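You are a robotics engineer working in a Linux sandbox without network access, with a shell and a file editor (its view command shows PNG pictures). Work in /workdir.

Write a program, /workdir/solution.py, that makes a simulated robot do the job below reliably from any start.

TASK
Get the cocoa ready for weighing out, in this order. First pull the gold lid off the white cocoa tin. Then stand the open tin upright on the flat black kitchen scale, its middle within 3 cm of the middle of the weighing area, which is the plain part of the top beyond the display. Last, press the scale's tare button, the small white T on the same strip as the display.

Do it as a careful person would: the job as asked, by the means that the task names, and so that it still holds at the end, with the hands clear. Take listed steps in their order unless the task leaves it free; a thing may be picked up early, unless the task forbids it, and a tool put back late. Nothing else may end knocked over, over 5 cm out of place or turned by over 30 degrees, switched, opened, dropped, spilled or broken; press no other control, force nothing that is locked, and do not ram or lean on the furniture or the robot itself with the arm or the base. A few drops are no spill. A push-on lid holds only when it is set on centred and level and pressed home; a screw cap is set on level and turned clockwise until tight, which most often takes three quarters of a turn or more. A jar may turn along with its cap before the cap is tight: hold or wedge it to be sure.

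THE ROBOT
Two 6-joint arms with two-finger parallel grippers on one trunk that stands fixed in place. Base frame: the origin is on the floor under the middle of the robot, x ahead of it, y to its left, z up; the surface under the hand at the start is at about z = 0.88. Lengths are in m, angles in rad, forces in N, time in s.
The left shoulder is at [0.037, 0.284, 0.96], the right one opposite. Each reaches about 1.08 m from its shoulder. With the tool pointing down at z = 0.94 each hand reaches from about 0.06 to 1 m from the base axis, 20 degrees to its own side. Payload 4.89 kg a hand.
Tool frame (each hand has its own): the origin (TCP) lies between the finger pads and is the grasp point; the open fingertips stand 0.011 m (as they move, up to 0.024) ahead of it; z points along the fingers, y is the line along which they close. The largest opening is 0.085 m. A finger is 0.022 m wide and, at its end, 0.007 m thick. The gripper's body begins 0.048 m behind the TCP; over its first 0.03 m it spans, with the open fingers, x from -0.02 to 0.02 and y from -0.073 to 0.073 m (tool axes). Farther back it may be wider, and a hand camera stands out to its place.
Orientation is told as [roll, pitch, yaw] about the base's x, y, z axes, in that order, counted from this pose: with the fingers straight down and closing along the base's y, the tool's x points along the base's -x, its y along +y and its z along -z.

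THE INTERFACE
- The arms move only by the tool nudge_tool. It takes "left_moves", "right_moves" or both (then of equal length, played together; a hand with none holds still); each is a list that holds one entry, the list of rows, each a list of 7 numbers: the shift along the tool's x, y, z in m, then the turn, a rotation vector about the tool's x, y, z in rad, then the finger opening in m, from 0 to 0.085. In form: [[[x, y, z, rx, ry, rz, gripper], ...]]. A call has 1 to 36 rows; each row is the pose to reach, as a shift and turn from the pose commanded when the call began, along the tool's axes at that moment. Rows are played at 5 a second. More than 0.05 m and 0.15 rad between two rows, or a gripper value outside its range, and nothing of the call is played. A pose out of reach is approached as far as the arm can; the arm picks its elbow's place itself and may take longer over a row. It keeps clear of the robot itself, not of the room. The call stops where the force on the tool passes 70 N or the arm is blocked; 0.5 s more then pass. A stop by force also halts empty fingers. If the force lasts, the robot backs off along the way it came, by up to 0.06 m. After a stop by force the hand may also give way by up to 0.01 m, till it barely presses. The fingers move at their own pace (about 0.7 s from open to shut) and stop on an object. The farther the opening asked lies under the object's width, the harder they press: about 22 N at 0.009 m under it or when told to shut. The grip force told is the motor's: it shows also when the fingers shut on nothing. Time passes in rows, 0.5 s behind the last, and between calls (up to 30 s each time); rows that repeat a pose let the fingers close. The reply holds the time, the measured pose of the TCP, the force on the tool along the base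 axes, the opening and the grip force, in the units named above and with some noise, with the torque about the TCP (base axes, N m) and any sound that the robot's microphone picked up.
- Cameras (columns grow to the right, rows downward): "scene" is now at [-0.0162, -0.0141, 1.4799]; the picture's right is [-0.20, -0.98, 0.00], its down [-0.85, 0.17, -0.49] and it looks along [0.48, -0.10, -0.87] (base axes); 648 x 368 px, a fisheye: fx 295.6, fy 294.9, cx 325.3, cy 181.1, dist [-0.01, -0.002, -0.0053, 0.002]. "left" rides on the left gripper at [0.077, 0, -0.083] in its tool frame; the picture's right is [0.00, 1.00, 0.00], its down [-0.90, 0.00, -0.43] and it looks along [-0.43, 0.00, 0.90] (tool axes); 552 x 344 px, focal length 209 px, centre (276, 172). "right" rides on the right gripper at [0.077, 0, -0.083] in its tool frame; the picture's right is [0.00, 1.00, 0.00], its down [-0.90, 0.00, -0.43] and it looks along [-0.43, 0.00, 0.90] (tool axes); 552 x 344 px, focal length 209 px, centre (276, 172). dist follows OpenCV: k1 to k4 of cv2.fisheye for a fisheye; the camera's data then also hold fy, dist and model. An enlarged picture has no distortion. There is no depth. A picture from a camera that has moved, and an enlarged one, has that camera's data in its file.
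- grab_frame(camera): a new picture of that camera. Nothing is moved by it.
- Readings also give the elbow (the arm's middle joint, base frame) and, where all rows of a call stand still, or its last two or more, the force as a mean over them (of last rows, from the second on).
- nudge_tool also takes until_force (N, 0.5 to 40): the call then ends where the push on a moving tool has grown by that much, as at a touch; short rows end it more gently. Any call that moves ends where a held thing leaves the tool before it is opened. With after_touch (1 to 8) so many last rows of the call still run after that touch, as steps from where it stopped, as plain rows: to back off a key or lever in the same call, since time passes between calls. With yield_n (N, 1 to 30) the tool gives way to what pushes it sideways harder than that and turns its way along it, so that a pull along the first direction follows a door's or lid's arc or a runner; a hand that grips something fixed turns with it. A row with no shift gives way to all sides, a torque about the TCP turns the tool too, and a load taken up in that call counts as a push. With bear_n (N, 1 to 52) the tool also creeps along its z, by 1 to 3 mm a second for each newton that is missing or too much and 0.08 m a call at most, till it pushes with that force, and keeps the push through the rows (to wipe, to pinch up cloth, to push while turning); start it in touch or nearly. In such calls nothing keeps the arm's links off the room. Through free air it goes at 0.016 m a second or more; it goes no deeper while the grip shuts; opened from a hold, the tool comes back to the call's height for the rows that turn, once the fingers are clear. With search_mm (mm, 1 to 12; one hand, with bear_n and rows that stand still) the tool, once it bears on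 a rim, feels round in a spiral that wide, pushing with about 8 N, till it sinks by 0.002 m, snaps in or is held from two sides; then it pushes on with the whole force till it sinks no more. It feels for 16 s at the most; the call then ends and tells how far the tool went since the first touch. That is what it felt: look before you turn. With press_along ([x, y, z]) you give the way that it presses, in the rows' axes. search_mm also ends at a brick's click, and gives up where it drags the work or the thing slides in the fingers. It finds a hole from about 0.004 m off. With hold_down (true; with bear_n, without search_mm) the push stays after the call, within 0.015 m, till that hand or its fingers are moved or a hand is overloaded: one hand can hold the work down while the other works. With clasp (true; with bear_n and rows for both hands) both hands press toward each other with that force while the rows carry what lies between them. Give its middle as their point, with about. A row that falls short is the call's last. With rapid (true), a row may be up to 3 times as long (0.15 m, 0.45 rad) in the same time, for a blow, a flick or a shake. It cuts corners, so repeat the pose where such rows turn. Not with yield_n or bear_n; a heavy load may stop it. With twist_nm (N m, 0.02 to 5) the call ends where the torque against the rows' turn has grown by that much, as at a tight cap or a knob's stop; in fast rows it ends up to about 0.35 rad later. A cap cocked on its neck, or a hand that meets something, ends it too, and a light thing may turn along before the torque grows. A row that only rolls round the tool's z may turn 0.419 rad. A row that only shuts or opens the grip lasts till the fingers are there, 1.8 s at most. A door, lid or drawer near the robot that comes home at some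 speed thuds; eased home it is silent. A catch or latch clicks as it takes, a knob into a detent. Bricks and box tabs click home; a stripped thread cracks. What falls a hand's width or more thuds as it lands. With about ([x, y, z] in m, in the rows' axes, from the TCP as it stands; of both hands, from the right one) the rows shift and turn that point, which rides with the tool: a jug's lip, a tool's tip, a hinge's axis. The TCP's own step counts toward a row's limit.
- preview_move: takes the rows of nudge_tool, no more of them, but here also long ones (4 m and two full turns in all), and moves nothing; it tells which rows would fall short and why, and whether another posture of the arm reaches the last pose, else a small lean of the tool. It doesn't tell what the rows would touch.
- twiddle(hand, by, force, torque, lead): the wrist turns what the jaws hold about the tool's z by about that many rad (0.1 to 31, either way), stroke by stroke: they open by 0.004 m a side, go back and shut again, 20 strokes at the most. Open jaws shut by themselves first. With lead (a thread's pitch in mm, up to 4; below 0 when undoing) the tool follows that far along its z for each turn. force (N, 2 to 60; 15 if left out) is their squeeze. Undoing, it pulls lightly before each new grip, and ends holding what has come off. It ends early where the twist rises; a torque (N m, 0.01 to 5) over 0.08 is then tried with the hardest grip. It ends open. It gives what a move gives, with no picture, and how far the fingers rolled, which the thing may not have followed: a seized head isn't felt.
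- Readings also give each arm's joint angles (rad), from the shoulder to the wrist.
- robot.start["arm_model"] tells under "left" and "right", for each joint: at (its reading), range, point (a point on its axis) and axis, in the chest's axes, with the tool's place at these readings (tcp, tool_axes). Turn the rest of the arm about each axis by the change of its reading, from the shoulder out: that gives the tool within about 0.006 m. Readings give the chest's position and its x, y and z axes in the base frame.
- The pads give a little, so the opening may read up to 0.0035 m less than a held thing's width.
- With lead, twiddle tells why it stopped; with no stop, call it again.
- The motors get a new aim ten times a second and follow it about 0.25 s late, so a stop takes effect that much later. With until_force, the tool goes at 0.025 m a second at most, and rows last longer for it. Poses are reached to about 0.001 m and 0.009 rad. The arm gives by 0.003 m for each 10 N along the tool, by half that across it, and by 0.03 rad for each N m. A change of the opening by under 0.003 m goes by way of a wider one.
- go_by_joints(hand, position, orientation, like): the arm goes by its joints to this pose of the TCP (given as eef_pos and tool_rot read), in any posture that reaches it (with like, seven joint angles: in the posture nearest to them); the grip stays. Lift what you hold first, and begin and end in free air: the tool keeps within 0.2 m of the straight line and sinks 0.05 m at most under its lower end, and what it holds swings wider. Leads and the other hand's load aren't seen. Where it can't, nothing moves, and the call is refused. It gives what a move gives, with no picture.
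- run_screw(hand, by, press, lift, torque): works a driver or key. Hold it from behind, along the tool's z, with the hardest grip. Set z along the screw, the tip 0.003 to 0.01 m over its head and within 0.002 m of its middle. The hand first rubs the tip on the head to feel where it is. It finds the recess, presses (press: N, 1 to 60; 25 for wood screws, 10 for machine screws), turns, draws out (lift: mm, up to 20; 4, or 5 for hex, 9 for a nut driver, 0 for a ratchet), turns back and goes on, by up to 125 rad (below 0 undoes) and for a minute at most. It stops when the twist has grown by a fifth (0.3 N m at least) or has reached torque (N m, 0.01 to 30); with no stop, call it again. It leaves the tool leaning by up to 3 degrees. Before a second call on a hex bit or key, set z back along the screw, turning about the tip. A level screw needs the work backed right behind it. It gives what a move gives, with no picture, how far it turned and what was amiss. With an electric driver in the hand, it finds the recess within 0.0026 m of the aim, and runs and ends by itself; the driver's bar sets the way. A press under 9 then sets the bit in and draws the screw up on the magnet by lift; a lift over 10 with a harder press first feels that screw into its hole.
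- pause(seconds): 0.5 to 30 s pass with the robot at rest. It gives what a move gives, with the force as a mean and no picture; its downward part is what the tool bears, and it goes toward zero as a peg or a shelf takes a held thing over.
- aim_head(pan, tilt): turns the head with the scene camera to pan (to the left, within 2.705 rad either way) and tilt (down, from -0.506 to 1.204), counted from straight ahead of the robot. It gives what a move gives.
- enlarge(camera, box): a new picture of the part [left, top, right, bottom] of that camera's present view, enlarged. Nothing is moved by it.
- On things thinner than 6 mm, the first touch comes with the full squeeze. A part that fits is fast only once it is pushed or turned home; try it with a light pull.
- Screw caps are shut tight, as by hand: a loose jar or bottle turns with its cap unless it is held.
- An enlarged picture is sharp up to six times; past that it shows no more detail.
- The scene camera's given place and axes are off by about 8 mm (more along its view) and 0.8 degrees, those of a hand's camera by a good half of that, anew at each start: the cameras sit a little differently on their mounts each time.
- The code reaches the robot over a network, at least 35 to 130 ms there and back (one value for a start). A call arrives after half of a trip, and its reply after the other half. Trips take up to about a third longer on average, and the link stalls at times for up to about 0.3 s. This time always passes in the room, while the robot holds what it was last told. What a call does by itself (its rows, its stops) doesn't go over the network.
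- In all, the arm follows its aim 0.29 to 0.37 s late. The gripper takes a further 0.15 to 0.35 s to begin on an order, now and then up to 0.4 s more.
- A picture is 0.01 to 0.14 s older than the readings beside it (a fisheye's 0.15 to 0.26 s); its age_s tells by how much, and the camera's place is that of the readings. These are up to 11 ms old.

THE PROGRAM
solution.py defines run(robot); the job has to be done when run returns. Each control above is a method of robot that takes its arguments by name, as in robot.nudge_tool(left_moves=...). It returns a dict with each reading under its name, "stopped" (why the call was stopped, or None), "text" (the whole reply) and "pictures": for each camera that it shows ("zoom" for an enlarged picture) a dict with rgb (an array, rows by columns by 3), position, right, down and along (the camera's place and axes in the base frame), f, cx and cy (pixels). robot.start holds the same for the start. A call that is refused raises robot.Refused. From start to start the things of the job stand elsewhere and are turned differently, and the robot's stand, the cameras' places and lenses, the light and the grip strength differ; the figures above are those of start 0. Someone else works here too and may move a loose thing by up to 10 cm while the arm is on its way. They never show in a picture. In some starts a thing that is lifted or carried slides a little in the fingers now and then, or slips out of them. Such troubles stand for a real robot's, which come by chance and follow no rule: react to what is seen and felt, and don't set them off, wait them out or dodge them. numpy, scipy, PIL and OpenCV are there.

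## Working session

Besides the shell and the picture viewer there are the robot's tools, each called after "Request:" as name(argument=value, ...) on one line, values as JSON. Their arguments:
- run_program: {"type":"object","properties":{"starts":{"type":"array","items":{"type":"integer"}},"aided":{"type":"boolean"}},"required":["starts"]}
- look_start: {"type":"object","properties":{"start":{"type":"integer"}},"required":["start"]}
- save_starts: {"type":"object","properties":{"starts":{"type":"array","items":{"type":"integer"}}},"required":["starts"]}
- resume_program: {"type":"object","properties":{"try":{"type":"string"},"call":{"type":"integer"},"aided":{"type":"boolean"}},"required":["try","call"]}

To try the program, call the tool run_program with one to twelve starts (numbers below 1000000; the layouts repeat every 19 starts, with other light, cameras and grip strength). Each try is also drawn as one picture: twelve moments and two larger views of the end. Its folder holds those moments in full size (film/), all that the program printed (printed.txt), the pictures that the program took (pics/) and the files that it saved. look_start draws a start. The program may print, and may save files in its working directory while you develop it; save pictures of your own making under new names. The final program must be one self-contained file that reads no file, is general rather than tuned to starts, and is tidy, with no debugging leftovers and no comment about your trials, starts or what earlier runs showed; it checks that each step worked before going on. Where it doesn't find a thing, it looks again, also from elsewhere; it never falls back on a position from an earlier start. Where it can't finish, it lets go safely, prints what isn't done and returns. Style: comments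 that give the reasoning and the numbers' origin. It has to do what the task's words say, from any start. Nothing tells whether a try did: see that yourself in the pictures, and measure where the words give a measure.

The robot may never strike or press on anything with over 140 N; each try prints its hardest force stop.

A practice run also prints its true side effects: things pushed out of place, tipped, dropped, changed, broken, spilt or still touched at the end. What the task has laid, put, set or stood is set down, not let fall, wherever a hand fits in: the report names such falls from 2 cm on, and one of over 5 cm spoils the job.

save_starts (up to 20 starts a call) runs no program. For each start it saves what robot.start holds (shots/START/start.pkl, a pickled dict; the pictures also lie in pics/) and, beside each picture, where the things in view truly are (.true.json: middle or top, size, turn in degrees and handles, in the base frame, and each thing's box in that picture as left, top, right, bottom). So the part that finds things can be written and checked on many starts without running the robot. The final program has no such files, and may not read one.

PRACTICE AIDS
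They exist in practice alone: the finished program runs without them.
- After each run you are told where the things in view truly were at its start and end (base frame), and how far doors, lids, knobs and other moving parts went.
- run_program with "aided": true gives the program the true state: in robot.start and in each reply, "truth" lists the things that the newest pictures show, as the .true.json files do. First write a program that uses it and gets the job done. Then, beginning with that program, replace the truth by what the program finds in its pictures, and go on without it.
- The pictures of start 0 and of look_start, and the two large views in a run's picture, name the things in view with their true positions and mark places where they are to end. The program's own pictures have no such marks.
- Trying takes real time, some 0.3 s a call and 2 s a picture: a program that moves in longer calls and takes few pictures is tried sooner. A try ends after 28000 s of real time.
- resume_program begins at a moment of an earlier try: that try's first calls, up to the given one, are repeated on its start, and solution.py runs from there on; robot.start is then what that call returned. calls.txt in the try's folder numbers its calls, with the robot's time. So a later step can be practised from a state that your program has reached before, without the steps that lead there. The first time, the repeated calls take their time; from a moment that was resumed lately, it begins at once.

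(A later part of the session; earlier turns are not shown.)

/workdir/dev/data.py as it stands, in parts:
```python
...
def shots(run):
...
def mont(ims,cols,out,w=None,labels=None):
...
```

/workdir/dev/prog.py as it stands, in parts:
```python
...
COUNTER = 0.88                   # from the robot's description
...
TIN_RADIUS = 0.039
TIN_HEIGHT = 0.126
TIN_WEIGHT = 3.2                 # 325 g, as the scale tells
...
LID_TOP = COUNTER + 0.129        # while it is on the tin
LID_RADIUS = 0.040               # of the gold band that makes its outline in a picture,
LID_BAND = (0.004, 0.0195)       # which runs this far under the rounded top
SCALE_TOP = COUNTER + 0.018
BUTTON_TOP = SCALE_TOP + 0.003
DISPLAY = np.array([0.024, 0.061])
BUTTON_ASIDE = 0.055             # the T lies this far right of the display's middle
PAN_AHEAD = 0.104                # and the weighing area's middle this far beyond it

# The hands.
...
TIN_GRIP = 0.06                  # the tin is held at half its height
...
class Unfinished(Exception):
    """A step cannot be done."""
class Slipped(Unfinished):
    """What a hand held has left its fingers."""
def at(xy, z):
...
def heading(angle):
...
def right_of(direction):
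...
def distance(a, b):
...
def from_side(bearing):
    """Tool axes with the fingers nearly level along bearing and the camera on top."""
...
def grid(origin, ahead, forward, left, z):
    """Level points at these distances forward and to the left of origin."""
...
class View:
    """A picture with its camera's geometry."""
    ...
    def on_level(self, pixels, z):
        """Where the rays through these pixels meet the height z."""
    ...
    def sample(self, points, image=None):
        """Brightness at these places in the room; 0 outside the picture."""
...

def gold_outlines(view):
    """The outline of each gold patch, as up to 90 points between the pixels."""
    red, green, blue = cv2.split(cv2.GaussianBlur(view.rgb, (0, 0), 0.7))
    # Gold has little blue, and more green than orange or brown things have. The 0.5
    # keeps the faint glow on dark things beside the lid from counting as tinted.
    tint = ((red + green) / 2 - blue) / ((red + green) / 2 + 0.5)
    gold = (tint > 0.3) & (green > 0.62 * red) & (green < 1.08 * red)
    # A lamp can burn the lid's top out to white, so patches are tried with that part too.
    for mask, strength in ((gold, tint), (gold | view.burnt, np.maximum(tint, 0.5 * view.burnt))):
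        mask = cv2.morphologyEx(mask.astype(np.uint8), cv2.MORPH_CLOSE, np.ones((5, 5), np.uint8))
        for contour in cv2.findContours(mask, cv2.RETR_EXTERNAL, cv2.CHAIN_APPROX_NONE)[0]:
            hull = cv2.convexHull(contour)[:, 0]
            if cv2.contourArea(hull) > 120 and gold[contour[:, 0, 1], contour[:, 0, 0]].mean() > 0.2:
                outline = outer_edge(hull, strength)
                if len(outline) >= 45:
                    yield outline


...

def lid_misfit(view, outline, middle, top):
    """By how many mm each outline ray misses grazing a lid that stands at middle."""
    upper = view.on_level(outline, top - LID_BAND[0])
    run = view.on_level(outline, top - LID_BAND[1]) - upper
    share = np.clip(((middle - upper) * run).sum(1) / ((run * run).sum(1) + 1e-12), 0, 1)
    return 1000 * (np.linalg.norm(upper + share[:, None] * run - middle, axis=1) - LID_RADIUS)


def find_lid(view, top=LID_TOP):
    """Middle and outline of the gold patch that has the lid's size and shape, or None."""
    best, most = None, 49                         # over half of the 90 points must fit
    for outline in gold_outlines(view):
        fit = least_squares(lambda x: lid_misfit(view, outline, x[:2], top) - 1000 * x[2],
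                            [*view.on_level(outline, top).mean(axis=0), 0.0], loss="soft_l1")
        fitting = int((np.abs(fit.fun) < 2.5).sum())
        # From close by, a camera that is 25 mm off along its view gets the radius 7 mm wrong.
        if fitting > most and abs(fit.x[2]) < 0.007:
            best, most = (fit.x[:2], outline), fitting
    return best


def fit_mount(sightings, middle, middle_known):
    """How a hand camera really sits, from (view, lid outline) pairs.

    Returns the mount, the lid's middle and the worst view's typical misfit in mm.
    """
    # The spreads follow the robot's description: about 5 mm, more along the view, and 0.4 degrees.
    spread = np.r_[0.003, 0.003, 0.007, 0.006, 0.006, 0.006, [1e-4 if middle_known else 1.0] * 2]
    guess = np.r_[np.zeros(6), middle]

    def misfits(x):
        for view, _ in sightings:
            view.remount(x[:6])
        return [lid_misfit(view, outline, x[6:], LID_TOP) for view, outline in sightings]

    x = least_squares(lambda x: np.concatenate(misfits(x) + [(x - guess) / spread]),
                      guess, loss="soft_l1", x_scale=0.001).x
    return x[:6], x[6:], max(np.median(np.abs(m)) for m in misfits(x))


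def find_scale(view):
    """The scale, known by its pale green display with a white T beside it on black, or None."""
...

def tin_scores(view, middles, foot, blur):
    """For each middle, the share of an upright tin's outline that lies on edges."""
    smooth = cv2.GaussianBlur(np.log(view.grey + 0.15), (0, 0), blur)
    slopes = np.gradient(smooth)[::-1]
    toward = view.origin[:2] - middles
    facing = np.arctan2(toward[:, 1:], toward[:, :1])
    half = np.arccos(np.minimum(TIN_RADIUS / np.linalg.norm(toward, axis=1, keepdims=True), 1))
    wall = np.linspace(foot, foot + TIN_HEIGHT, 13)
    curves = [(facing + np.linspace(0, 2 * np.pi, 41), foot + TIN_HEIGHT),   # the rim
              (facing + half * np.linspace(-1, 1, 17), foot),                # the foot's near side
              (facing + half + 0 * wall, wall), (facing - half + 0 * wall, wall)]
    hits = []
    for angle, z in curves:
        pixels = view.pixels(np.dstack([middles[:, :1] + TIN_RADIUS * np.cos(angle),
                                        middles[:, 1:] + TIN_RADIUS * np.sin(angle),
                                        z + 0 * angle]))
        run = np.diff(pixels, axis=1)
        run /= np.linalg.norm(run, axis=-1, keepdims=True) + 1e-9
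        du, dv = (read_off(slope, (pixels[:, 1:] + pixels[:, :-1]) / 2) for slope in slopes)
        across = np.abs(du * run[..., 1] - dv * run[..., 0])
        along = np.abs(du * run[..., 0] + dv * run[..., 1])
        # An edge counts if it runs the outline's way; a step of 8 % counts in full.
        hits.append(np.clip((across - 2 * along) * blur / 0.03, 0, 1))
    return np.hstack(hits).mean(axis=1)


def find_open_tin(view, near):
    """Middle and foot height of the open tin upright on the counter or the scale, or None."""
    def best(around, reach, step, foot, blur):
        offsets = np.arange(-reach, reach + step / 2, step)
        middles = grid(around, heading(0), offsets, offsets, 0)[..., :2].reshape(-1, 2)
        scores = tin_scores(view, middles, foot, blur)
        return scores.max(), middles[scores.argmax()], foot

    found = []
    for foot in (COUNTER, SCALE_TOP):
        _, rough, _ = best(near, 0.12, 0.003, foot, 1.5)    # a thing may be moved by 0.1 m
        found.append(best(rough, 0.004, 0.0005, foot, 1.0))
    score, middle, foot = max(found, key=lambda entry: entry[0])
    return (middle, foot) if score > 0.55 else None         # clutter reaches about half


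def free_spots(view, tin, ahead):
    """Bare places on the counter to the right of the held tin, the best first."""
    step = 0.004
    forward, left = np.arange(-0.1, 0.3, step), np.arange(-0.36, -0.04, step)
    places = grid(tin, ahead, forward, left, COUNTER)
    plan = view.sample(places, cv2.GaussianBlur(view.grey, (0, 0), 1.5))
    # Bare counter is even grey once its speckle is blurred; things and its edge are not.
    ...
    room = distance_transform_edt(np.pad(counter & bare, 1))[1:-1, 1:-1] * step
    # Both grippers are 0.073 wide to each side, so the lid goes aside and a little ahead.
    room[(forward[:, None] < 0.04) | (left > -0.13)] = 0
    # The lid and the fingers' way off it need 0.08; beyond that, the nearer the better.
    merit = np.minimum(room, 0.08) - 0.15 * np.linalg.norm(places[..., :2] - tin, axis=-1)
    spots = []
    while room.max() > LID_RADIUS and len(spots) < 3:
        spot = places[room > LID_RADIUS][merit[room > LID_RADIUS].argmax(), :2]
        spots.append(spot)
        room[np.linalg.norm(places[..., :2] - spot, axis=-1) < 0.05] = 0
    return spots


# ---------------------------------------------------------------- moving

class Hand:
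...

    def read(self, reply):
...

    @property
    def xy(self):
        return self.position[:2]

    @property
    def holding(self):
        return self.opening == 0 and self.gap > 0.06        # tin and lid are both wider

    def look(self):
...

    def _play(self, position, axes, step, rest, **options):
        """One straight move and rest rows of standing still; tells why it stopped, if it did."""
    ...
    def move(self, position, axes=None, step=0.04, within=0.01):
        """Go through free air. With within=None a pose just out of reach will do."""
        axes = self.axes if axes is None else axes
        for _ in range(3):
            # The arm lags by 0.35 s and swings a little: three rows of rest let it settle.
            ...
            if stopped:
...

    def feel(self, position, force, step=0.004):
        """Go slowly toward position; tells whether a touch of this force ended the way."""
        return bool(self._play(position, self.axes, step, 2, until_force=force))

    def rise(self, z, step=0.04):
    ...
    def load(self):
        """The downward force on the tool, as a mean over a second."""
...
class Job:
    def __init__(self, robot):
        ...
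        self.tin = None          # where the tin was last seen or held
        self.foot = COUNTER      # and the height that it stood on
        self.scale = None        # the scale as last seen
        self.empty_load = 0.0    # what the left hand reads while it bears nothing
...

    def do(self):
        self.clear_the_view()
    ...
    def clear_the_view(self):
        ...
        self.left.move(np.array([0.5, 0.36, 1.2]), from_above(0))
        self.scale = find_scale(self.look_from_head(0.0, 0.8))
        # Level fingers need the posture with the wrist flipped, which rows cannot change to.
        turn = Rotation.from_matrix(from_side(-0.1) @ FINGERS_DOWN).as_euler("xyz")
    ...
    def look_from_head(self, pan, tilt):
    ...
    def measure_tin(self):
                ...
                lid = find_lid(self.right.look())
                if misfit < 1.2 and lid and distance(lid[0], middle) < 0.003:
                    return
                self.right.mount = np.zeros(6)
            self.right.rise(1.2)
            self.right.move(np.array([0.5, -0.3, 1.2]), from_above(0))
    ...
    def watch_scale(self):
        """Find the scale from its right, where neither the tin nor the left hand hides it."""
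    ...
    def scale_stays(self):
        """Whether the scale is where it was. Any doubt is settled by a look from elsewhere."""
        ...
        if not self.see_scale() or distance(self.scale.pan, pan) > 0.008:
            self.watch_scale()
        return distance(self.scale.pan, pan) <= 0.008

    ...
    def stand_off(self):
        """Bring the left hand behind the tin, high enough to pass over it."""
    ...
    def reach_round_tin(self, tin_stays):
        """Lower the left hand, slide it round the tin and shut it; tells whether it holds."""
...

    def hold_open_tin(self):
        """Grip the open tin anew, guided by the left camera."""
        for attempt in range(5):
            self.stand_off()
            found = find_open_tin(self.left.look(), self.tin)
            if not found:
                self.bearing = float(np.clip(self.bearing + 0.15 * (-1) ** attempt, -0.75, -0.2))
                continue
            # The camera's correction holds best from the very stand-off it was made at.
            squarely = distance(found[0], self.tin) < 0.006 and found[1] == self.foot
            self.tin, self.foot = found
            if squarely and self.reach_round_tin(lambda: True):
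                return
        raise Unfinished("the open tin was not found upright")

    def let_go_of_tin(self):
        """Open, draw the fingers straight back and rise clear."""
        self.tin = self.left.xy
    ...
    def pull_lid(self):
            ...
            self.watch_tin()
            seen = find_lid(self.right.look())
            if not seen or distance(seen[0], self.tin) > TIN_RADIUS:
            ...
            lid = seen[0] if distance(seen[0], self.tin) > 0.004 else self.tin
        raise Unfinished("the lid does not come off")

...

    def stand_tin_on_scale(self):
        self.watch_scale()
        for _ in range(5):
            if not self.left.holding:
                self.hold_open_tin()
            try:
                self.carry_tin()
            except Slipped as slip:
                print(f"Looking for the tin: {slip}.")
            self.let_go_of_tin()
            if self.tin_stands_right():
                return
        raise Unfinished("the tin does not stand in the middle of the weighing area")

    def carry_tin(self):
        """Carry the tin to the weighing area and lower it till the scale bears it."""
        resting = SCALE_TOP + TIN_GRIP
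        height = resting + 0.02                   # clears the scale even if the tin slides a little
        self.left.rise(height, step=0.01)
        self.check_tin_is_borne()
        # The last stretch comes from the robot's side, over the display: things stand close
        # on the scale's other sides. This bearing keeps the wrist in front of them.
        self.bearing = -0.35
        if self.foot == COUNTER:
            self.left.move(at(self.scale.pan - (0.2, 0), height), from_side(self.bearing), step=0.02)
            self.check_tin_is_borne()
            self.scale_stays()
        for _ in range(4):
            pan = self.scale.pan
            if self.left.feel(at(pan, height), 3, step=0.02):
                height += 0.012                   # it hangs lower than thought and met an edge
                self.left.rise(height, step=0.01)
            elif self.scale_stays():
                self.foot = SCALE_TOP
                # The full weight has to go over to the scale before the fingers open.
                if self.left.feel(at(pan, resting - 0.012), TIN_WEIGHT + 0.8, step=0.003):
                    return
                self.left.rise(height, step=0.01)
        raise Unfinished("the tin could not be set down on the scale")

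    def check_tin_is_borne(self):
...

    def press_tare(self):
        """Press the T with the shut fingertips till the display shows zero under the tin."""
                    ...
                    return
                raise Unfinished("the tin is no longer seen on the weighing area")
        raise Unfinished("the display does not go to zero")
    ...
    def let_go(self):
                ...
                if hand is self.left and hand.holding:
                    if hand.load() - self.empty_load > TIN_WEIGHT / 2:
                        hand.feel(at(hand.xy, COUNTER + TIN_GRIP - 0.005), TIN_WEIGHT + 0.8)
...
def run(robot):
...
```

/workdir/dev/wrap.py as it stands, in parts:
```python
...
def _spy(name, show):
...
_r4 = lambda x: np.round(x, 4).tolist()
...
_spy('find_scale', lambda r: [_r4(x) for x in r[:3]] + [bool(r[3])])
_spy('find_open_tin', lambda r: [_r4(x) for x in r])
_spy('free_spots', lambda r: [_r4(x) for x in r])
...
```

```bash
cd /workdir && dev/ev.sh 013; echo; grep -E "reach_round_tin/load|carry_tin|open_tin|let_go" runs/013_start202/log.txt | grep -v LOOK | cut -c1-150 | head -14; echo; grep -E "free_spots|lay_down|slide_off" runs/013_start203/log.txt | cut -c1-150; for k in 205 208; do echo $k; grep -E "reach_round_tin/|stand_off|find_lid" runs/013_start$k/log.txt | grep -v LOOK | sed -n '6,20p' | cut -c1-150; done
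```

```text
== 013_start201 calls 83 Done: the open tin stands on the scale, and the scale is tared.
   2 fits, none:  1 find_lid  lidgap 0.0853 0.0842  touch 0.8947 0.9599 0.9229 
== 013_start202 calls 95 Done: the open tin stands on the scale, and the scale is tared.
   2 fits, none:  1 find_lid  lidgap 0.0841  touch 0.8977 0.9583 0.923 
== 013_start203 calls 83 Done: the open tin stands on the scale, and the scale is tared.
   2 fits, none:  1 find_lid  lidgap 0.085 0.0853  touch 0.8945 0.9601 0.923 
== 013_start204 calls 76 Done: the open tin stands on the scale, and the scale is tared.
   2 fits, none:  1 find_lid  lidgap 0.084  touch 0.8945 0.959 0.9228 
== 013_start205 calls 102 Done: the open tin stands on the scale, and the scale is tared.
   2 fits, none:  1 find_lid  lidgap 0.0859 0.0842  touch 0.8942 0.9576 0.9576 0.9228 
== 013_start206 calls 82 Done: the open tin stands on the scale, and the scale is tared.
   2 fits, none:  1 find_lid  lidgap 0.0849 0.0851  touch 0.8938 0.9662 0.9227 
== 013_start207 calls 78 Done: the open tin stands on the scale, and the scale is tared.
   2 fits, none:  1 find_lid  lidgap 0.0844  touch 0.8947 0.9625 0.9227 
== 013_start208 calls 91 Done: the open tin stands on the scale, and the scale is tared.
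   2 fits, none:  1 find_lid 2 find_scale  lidgap 0.0856 0.0844  touch 0.8939 0.9554 0.9228 

26 l 37.9 hold_closed_tin/reach_round_tin/load [0.5833, -0.0408, 0.9408] F [-0.8, -1.0, 0.4] gap 0.085 0.1 
50 l 87.4 carry_tin/rise/move [0.583, -0.0405, 0.9784] F [0.9, 0.7, -2.6] gap 0.0764 34.5 
51 l 89.0 carry_tin/check_tin_is_borne/load [0.583, -0.0405, 0.9783] F [-1.0, -0.1, -2.9] gap 0.0764 34.8 
52 l 92.1 stand_tin_on_scale/carry_tin/move [0.6155, 0.1333, 0.9788] F [-1.3, -1.8, 3.5] gap 0.0764 34.5 
53 l 93.6 carry_tin/check_tin_is_borne/load [0.6156, 0.1334, 0.9788] F [-0.3, -1.6, 3.2] gap 0.0764 34.6 
54 l 95.7 stand_tin_on_scale/let_go_of_tin/grip [0.6156, 0.1333, 0.9787] F [-0.8, 0.1, 0.3] gap 0.0851 0.1 
55 l 98.4 stand_tin_on_scale/let_go_of_tin/move [0.5236, 0.1674, 0.9775] F [0.5, 0.5, 0.4] gap 0.0851 0.0 
56 l 100.3 let_go_of_tin/rise/move [0.5223, 0.1666, 1.0713] F [0.5, -0.2, 0.1] gap 0.0851 0.0 
     find_open_tin [[0.6166, 0.1314], 0.88]
60 l 103.7 hold_open_tin/stand_off/move [0.5138, 0.1688, 1.0691] F [-0.2, 0.8, -0.4] gap 0.0851 0.1 
     find_open_tin [[0.6171, 0.1319], 0.88]
62 l 106.0 hold_open_tin/reach_round_tin/move [0.5418, 0.1581, 0.94] F [0.6, -0.2, -0.8] gap 0.0851 0.1 
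63 l 107.5 hold_open_tin/reach_round_tin/move [0.5428, 0.1598, 0.9401] F [0.4, 0.1, 0.5] gap 0.0851 0.2 
64 l 111.8 hold_open_tin/reach_round_tin/feel [0.6183, 0.1332, 0.9401] F [0.9, -0.3, -0.5] gap 0.0851 0.0 

     free_spots [[0.5567, -0.1517], [0.5137, -0.2977], [0.5601, -0.3225]]
42 r 70.3 pull_lid/lay_down_lid/move [0.5636, -0.1568, 1.0352] F [0.2, -0.5, 0.3] gap 0.0853 43.5 
43 r 72.4 pull_lid/lay_down_lid/move [0.563, -0.1553, 0.918] F [0.2, 0.5, -0.1] gap 0.0853 43.4 
44 r 74.8 pull_lid/lay_down_lid/feel [0.5637, -0.1545, 0.8945] F [0.4, 0.9, -0.4] gap 0.0853 43.9 ['stopped in row 9 (right hand): the force on the to
45 r 75.9 lay_down_lid/slide_off_lid/grip [0.5636, -0.1545, 0.8945] F [-0.4, 0.1, 0.3] gap 0.0853 0.1 
46 r 78.2 lay_down_lid/slide_off_lid/move [0.598, -0.1758, 0.897] F [-0.3, 0.3, -0.6] gap 0.0853 0.1 
47 r 79.9 slide_off_lid/rise/move [0.5979, -0.1762, 0.9191] F [0.0, 0.1, -0.3] gap 0.0853 0.1 
48 r 81.5 lay_down_lid/slide_off_lid/grip [0.5979, -0.1762, 0.9191] F [0.2, 0.8, -0.2] gap 0.0704 0.0 
205
18 l 28.5 hold_closed_tin/stand_off/move [0.3206, -0.1036, 1.069] F [-0.5, 0.0, -0.6] gap 0.0851 0.0 
     find_lid ([0.4056, -0.173], 90)
     find_lid ([0.4126, -0.1838], 90)
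21 l 30.9 hold_closed_tin/reach_round_tin/move [0.3422, -0.121, 0.9406] F [-0.1, 0.5, 0.4] gap 0.0851 0.0 
22 l 32.4 hold_closed_tin/reach_round_tin/move [0.343, -0.1222, 0.9407] F [0.7, -1.0, 0.4] gap 0.0851 0.0 
     find_lid ([0.4055, -0.173], 90)
24 l 36.9 hold_closed_tin/reach_round_tin/feel [0.4051, -0.1738, 0.9396] F [-0.1, 0.2, 0.3] gap 0.0851 0.1 
     find_lid ([0.4052, -0.1723], 90)
26 l 38.6 hold_closed_tin/reach_round_tin/load [0.405, -0.1738, 0.9397] F [0.8, -0.3, -0.1] gap 0.0851 0.1 
27 l 40.8 hold_closed_tin/reach_round_tin/grip [0.405, -0.1738, 0.9397] F [1.1, 0.1, -0.5] gap 0.0771 23.0 
     find_lid None
68 l 124.5 hold_open_tin/stand_off/move [0.6266, 0.1374, 1.0698] F [0.1, -0.5, -0.6] gap 0.0852 0.1 
70 l 126.3 hold_open_tin/stand_off/move [0.6145, 0.1203, 1.0879] F [0.0, -0.6, -0.7] gap 0.0852 0.2 
72 l 128.8 hold_open_tin/reach_round_tin/move [0.6388, 0.109, 0.9587] F [0.1, 0.4, 0.7] gap 0.0852 0.0 
73 l 130.3 hold_open_tin/reach_round_tin/move [0.6416, 0.1095, 0.9587] F [0.1, -0.7, 0.0] gap 0.0852 0.1 
208
18 l 28.7 hold_closed_tin/stand_off/move [0.3499, 0.004, 1.0726] F [-0.1, 0.0, -0.6] gap 0.085 0.0 
     find_lid ([0.4421, -0.0512], 90)
     find_lid ([0.4455, -0.0541], 90)
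21 l 31.0 hold_closed_tin/reach_round_tin/move [0.3718, -0.0102, 0.9404] F [-0.3, -0.5, 0.4] gap 0.085 0.0 
22 l 32.5 hold_closed_tin/reach_round_tin/move [0.3734, -0.0102, 0.9383] F [-0.5, 0.4, 0.5] gap 0.085 0.0 
23 l 34.0 hold_closed_tin/reach_round_tin/move [0.3746, -0.0092, 0.9403] F [0.5, -0.5, 0.4] gap 0.085 0.1 
     find_lid ([0.4422, -0.0513], 90)
25 l 38.4 hold_closed_tin/reach_round_tin/feel [0.4427, -0.0509, 0.9369] F [-0.7, 0.2, 0.4] gap 0.085 0.0 
     find_lid ([0.442, -0.0509], 90)
27 l 40.1 hold_closed_tin/reach_round_tin/load [0.4427, -0.0509, 0.937] F [-0.3, -0.5, 0.2] gap 0.085 0.1 
28 l 42.2 hold_closed_tin/reach_round_tin/grip [0.4426, -0.051, 0.9371] F [0.3, -0.1, -0.8] gap 0.0773 30.6 
     find_lid None
```

```bash
cd /workdir && grep -E -B1 "find_open_tin" runs/013_start205/log.txt | cut -c1-110 | head -8; grep -E -B2 "find_scale None" runs/013_start208/log.txt | cut -c1-130; cd dev; python - <<'EOF'
from data import *; from prog import *
ims=[];lab=[]
for run,f in(('013_start205',lambda s:'tin_stands_right' in s['tag'] or 'hold_open' in s['tag']),('013_start208',lambda s:'scale' in s['tag']),('013_start202',lambda s:'hold_open' in s['tag'] or 'tin_stands_right' in s['tag'])):
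    S=[s for s in shots(run) if f(s)]
    if '208' in run: S=[s for s in S if find_scale(View(s['pic'],np.zeros(6))) is None][:2] or S[-3:]
    else: S=S[1:4]
    for s in S: ims.append(s['pic']['rgb']); lab.append(run[-3:]+' '+str(s['n']))
mont(ims,3,'/tmp/a.png',None,lab)
EOF
```

```text
67 LOOK 16 right stand_tin_on_scale/tin_stands_right/look 
     find_open_tin [[0.73, 0.0989], 0.88]
--
69 LOOK 17 left stand_tin_on_scale/hold_open_tin/look 
     find_open_tin [[0.717, 0.0824], 0.898]
--
71 LOOK 18 left stand_tin_on_scale/hold_open_tin/look 
     find_open_tin [[0.7165, 0.0814], 0.898]
4 l 6.8 _run_code/clear_the_view/look_from_head [0.5007, 0.3588, 1.1985] F [0.1, 0.4, 0.3] gap 0.085 0.0 
5 LOOK 0 scene _run_code/clear_the_view/look_from_head 
     find_scale None
--
55 l 92.9 watch_scale/search/look_from_head [0.4432, -0.0508, 0.9372] F [-0.5, -0.9, -0.2] gap 0.0773 30.4 
56 LOOK 12 scene watch_scale/search/look_from_head 
     find_scale None
```

View /tmp/a.png

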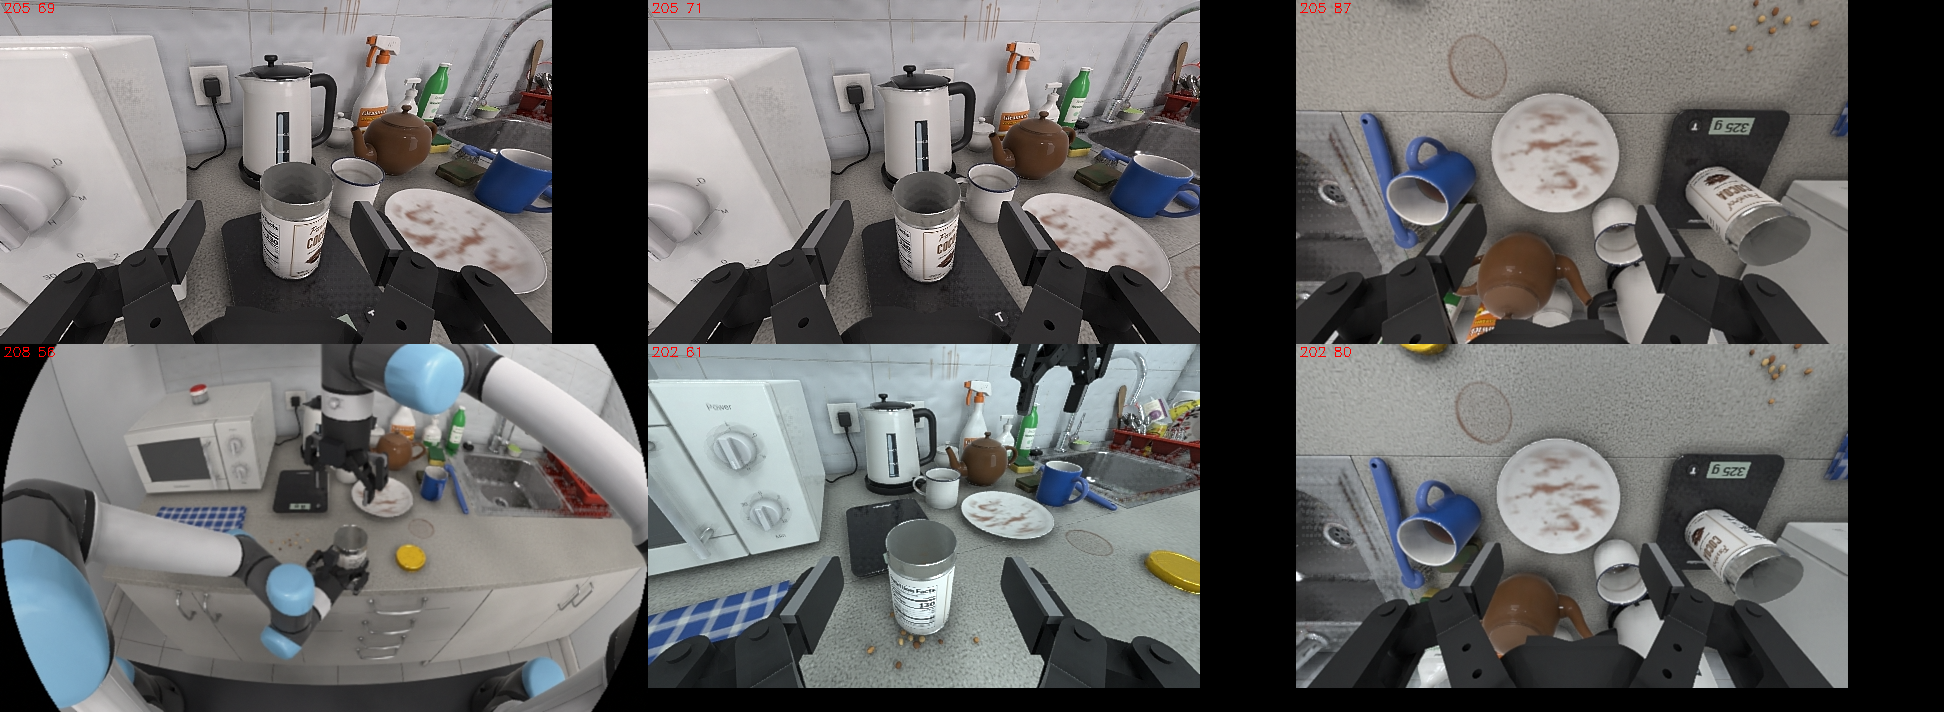

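```bash
cd /workdir/dev && python - <<'EOF'
s=open('prog.py').read()
def rep(a,b,cnt=1):
    global s
    assert s.count(a)>=1,a
    s=s.replace(a,b)
def between(a,b,new):
    global s
    i=s.index(a); j=s.index(b,i); s=s[:i]+new+s[j:]

rep("SCALE_TOP = COUNTER + 0.018\n","SCALE_TOP = COUNTER + 0.018\nSCALE_SIZE = np.array([0.22, 0.17])\n")
rep("beyond it\n","beyond it,\nPAN_OFF_MIDDLE = 0.018           # which is this far beyond the middle of the whole top\n")

between('def gold_outlines','    # A lamp can burn','''def gold_pixels(view):
    """Which pixels are gold, and how strongly each is tinted that way."""
    red, green, blue = cv2.split(cv2.GaussianBlur(view.rgb, (0, 0), 0.7))
    # Gold has little blue, and more green than orange or brown things have. The 0.5
    # keeps the faint glow on dark things beside the lid from counting as tinted.
    tint = ((red + green) / 2 - blue) / ((red + green) / 2 + 0.5)
    return (tint > 0.3) & (green > 0.62 * red) & (green < 1.08 * red), tint


def gold_outlines(view):
    """The outline of each gold patch, as up to 90 points between the pixels."""
    gold, tint = gold_pixels(view)
''')
rep('''def fit_mount(''','''def lid_over_mouth(view, tin):
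    """Seen from above: the middle of a lid that covers the tin, even partly, or None."""
    offsets = np.arange(-0.09, 0.09, 0.002)
    places = grid(tin, heading(0), offsets, offsets, LID_TOP)
    gold = view.sample(places, gold_pixels(view)[0].astype(float)) > 0.5
    mouth = np.linalg.norm(places[..., :2] - tin, axis=-1) < TIN_RADIUS
    lid = find_lid(view)
    if lid and distance(lid[0], tin) < TIN_RADIUS + LID_RADIUS:
        return lid[0]
    # A lid that lies askew on the rim has no round outline.
    return places[gold, :2].mean(axis=0) if gold[mouth].mean() > 0.3 else None


def fit_mount(''')
rep('def find_lid(view, top=LID_TOP):','def find_lid(view):')
rep('lid_misfit(view, outline, x[:2], top)','lid_misfit(view, outline, x[:2])')
rep('view.on_level(outline, top).mean','view.on_level(outline, LID_TOP).mean')
rep('def lid_misfit(view, outline, middle, top):','def lid_misfit(view, outline, middle):')
rep('a lid that stands at middle','the lid of a tin that stands at middle')
rep('outline, top - LID_BAND','outline, LID_TOP - LID_BAND')
rep('x[6:], LID_TOP) for','x[6:]) for')

between('def tin_scores','    hits = []','''def beyond_scale(scale, xy):
    """How far these places lie outside the scale's top; negative on it."""
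    offsets = (xy - scale.pan) @ np.column_stack([scale.ahead, right_of(scale.ahead)])
    return (np.abs(offsets + (PAN_OFF_MIDDLE, 0)) - SCALE_SIZE / 2).max(axis=-1)


def level_at(scale, xy):
    return np.where(beyond_scale(scale, xy) < 0, SCALE_TOP, COUNTER)


def tin_scores(view, middles, feet, blur):
    """For each middle, the share of an upright tin's outline that lies on edges."""
    smooth = cv2.GaussianBlur(np.log(view.grey + 0.15), (0, 0), blur)
    slopes = np.gradient(smooth)[::-1]
    toward = view.origin[:2] - middles
    facing = np.arctan2(toward[:, 1:], toward[:, :1])
    half = np.arccos(np.minimum(TIN_RADIUS / np.linalg.norm(toward, axis=1, keepdims=True), 1))
    wall = np.linspace(0, TIN_HEIGHT, 13)
    curves = [(facing + np.linspace(0, 2 * np.pi, 41), TIN_HEIGHT),     # the rim
              (facing + half * np.linspace(-1, 1, 17), 0.0),            # the foot's near side
              (facing + half, wall), (facing - half, wall)]             # the two sides
''')
between('    for angle, z in curves:','        run = np.diff','''    for angle, height in curves:
        pixels = view.pixels(np.dstack(np.broadcast_arrays(
            middles[:, :1] + TIN_RADIUS * np.cos(angle), middles[:, 1:] + TIN_RADIUS * np.sin(angle),
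            feet[:, None] + height)))
''')
between('def find_open_tin','def free_spots','''def find_open_tin(view, near, scale):
    """Middle of the open tin, if it stands upright on the counter or the scale, or None."""
    middle = near
    # First as far around as a thing may be moved, then finely.
    for reach, step, blur in ((0.12, 0.003, 1.5), (0.004, 0.0005, 1.0)):
        offsets = np.arange(-reach, reach + step / 2, step)
        middles = grid(middle, heading(0), offsets, offsets, 0)[..., :2].reshape(-1, 2)
        scores = tin_scores(view, middles, level_at(scale, middles), blur)
        middle = middles[scores.argmax()]
    return middle if scores.max() > 0.55 else None          # clutter reaches about half


''')
between('    # Both grippers are 0.073','# ---------------------------------------------------------------- moving','''    # Both grippers are 0.073 wide to each side, so the lid goes aside and a little ahead.
    room[(forward[:, None] < 0.06) | (left > -0.13)] = 0
    # The fingers leave the lid forward. With the lid 0.024 short of a patch's middle, it and
    # their way fit in a radius of 0.067. Given 0.02 to spare, the nearer the better.
    merit = np.minimum(room, 0.087) - 0.05 * np.linalg.norm(places[..., :2] - tin, axis=-1)
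    spots = []
    while room.max() > 0.06 and len(spots) < 3:
        middle = places[room > 0.06][merit[room > 0.06].argmax(), :2]
        spots.append(middle - 0.024 * ahead)
        room[np.linalg.norm(places[..., :2] - middle, axis=-1) < 0.05] = 0
    return spots


''')
rep("forward, left = np.arange(-0.1, 0.3, step), np.arange(-0.36, -0.04, step)","forward, left = np.arange(-0.1, 0.34, step), np.arange(-0.4, -0.04, step)")
rep("        self.scale = find_scale(self.look_from_head(0.0, 0.8))\n","")
rep('''                if misfit < 1.2 and lid and distance(lid[0], middle) < 0.003:
                    return
''','''                if misfit < 1.2 and lid and distance(lid[0], middle) < 0.003:
                    self.scale = find_scale(sightings[0][0])    # the highest view is the widest
                    return
''')
between('    def hold_open_tin','    def let_go_of_tin','''    def hold_open_tin(self):
        """Grip the open tin anew, guided by the left camera."""
        for bearing in (self.bearing, self.bearing - 0.2, self.bearing + 0.1):
            self.bearing = bearing
            for _ in range(3):
                self.stand_off()
                found = find_open_tin(self.left.look(), self.tin, self.scale)
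                if found is None:
                    break
                # The camera's correction holds best from the very stand-off it was made at.
                squarely = distance(found, self.tin) < 0.006
                self.tin = found
                if squarely and self.reach_round_tin(lambda: True):
                    return
        raise Unfinished("the open tin was not found upright")

''')
rep("        self.foot = COUNTER      # and the height that it stood on\n","")
rep('''    def do(self):''','''    @property
    def foot(self):
        """The height of what the tin stands on."""
        return COUNTER if self.scale is None else float(level_at(self.scale, self.tin))

    def do(self):''')
between('            seen = find_lid(self.right.look())','        raise Unfinished("the lid does not come off")','''            lid = lid_over_mouth(self.right.look(), self.tin)
            if lid is None:
                return
            if distance(lid, self.tin) < 0.004:
                lid = self.tin
''')
between('    def stand_tin_on_scale','    def press_tare','''    def stand_tin_on_scale(self):
        self.watch_scale()
        for _ in range(6):
            if not self.left.holding:
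                self.hold_open_tin()
            try:
                self.carry_tin()
            except Slipped as slip:
                print(f"Taking a new grip: {slip}.")
            self.let_go_of_tin()
            # 3 cm are allowed, of which 1 cm is kept for the camera's error.
            if self.tin_is_on_pan(0.02) and self.scale.loaded:
                return
        raise Unfinished("the tin does not stand in the middle of the weighing area")

    def carry_tin(self):
        """Carry the tin to the weighing area and lower it till the scale bears it."""
        resting = SCALE_TOP + TIN_GRIP
        self.left.rise(resting + 0.02, step=0.01)     # clears the scale even if it slides a little
        if not self.tin_hangs_free():
            raise Slipped("the tin did not come up with the hand")
        # Things stand close behind and beside the scale, so the last stretch comes from the
        # robot's side, and at a bearing that keeps the wrist in front of them.
        self.bearing = -0.35
        if self.foot == COUNTER:
            self.carry_to(self.scale.pan - (0.2, 0))
            self.scale_stays()
        for _ in range(4):
            self.carry_to(self.scale.pan)
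            if self.scale_stays():
                # The full weight has to go over to the scale before the fingers open.
                if self.left.feel(at(self.left.xy, resting - 0.012), TIN_WEIGHT + 0.8, step=0.003):
                    return
                self.left.rise(resting + 0.02, step=0.01)
        raise Unfinished("the tin could not be set down on the scale")

    def carry_to(self, xy):
        """Carry the tin level, stopping at once if it slides down onto something or bumps."""
        for _ in range(5):
            height = self.left.position[2]
            if not self.left.feel(at(xy, height), 2, from_side(self.bearing), step=0.02):
                return
            # Across the scale's edge the tin would tip if let go, so there it is only lifted.
            level_ground = abs(beyond_scale(self.scale, self.left.xy)) > TIN_RADIUS + 0.005
            if level_ground and not self.tin_hangs_free():
                raise Slipped("the tin has slid down in the fingers")
            self.left.rise(height + 0.012, step=0.01)
        raise Unfinished("something is in the tin's way")

    def tin_hangs_free(self):
        return self.left.load() - self.empty_load > TIN_WEIGHT / 2

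    def tin_is_on_pan(self, within):
        """Whether the open tin is seen upright this close to the weighing area's middle."""
        self.watch_scale()
        found = find_open_tin(self.right.look(), self.scale.pan, self.scale)
        return found is not None and distance(found, self.scale.pan) < within

''')
between('                self.watch_scale()\n                found = find_open_tin','                raise Unfinished("the tin is no longer','''                if self.tin_is_on_pan(0.03):
                    return
''')
rep('''    def feel(self, position, force, step=0.004):''','''    def feel(self, position, force, axes=None, step=0.004):''')
rep('''        return bool(self._play(position, self.axes, step, 2, until_force=force))''','''        axes = self.axes if axes is None else axes
        return bool(self._play(position, axes, step, 2, until_force=force))''')
rep("if hand.load() - self.empty_load > TIN_WEIGHT / 2:","if self.tin_hangs_free():")
open('prog.py','w').write(s)
w=open('wrap.py').read()
w=w.replace("_spy('find_open_tin', lambda r: [_r4(x) for x in r])","_spy('find_open_tin', _r4)\n_spy('lid_over_mouth', _r4)\n_spy('tin_scores', lambda r: round(float(r.max()), 2))")
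open('wrap.py','w').write(w)
EOF
cat > t10.py <<'EOF'
from data import *; from prog import *
import prog,re,glob,sys
ims=[];lab=[];ims2=[]
for d in sorted(glob.glob('/workdir/runs/01[23]_*')):
    run=d.split('/')[-1]; S=shots(run); L=open(d+'/log.txt').read()
    fm=[eval(x) for x in re.findall(r'fit_mount (.*)',L)]; m=np.array(fm[0][0]); tin=np.array(fm[0][1])
    az=float(np.clip(np.arctan2(tin[1]-.42,tin[0]-.06)+.35,-.75,-.33))
    v=View([s for s in S if 'find_room' in s['tag']][0]['pic'],m); sp=free_spots(v,tin,heading(az))
    im=np.clip(v.rgb*120,0,255).astype(np.uint8)
    for i,p in enumerate(sp[:1]):
        for c,r in((p,.043),(p+.048*heading(az),.06)):
            cv2.polylines(im,[v.pixels(np.array([at(c+r*heading(a),.88) for a in np.linspace(0,6.28,30)])).astype(np.int32)],1,(255,0,0))
    ims.append(im[:260,70:480]); lab.append(run[-3:])
    v=View([s for s in S if s['tag'].endswith('pull_lid/look')][0]['pic'],m)
    ims2.append(np.clip(v.rgb*120,0,255).astype(np.uint8)[20:180,150:400])
    v0=View([s for s in S if 'tin_stays' in s['tag']][-1]['pic'],m)
    sc=find_scale(View([s for s in S if s['cam']=='right'][0]['pic'],m))
    o=[]
    for s in S:
        if 'tin_stands_right' in s['tag'] and 'scale' not in s['tag']: o.append(np.round(find_open_tin(View(s['pic'],m),sc.pan,sc),3))
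    print(run[-3:],len(sp),lid_over_mouth(v,tin),np.round(lid_over_mouth(v0,tin)-tin,3),np.round(sc.pan,3),*o)
mont(ims+ims2,5,'/tmp/a.png',330,lab+lab)
EOF
python t10.py
```

```text
101 3 None [-0.001 -0.   ] [0.718 0.139]
102 3 None [-0.001  0.   ] [0.816 0.184]
201 2 None [-0. -0.] [0.767 0.186]
202 3 None [-0.001  0.001] [0.816 0.134]
203 2 None [-0.  0.] [0.768 0.134]
204 3 None [-0.002 -0.001] [0.718 0.141]
205 3 None [0.    0.001] [0.716 0.083]
206 3 None [-0. -0.] [0.817 0.136]
207 3 None [-0.001  0.   ] [0.818 0.187]
208 3 None [-0.  0.] [0.767 0.087]
```

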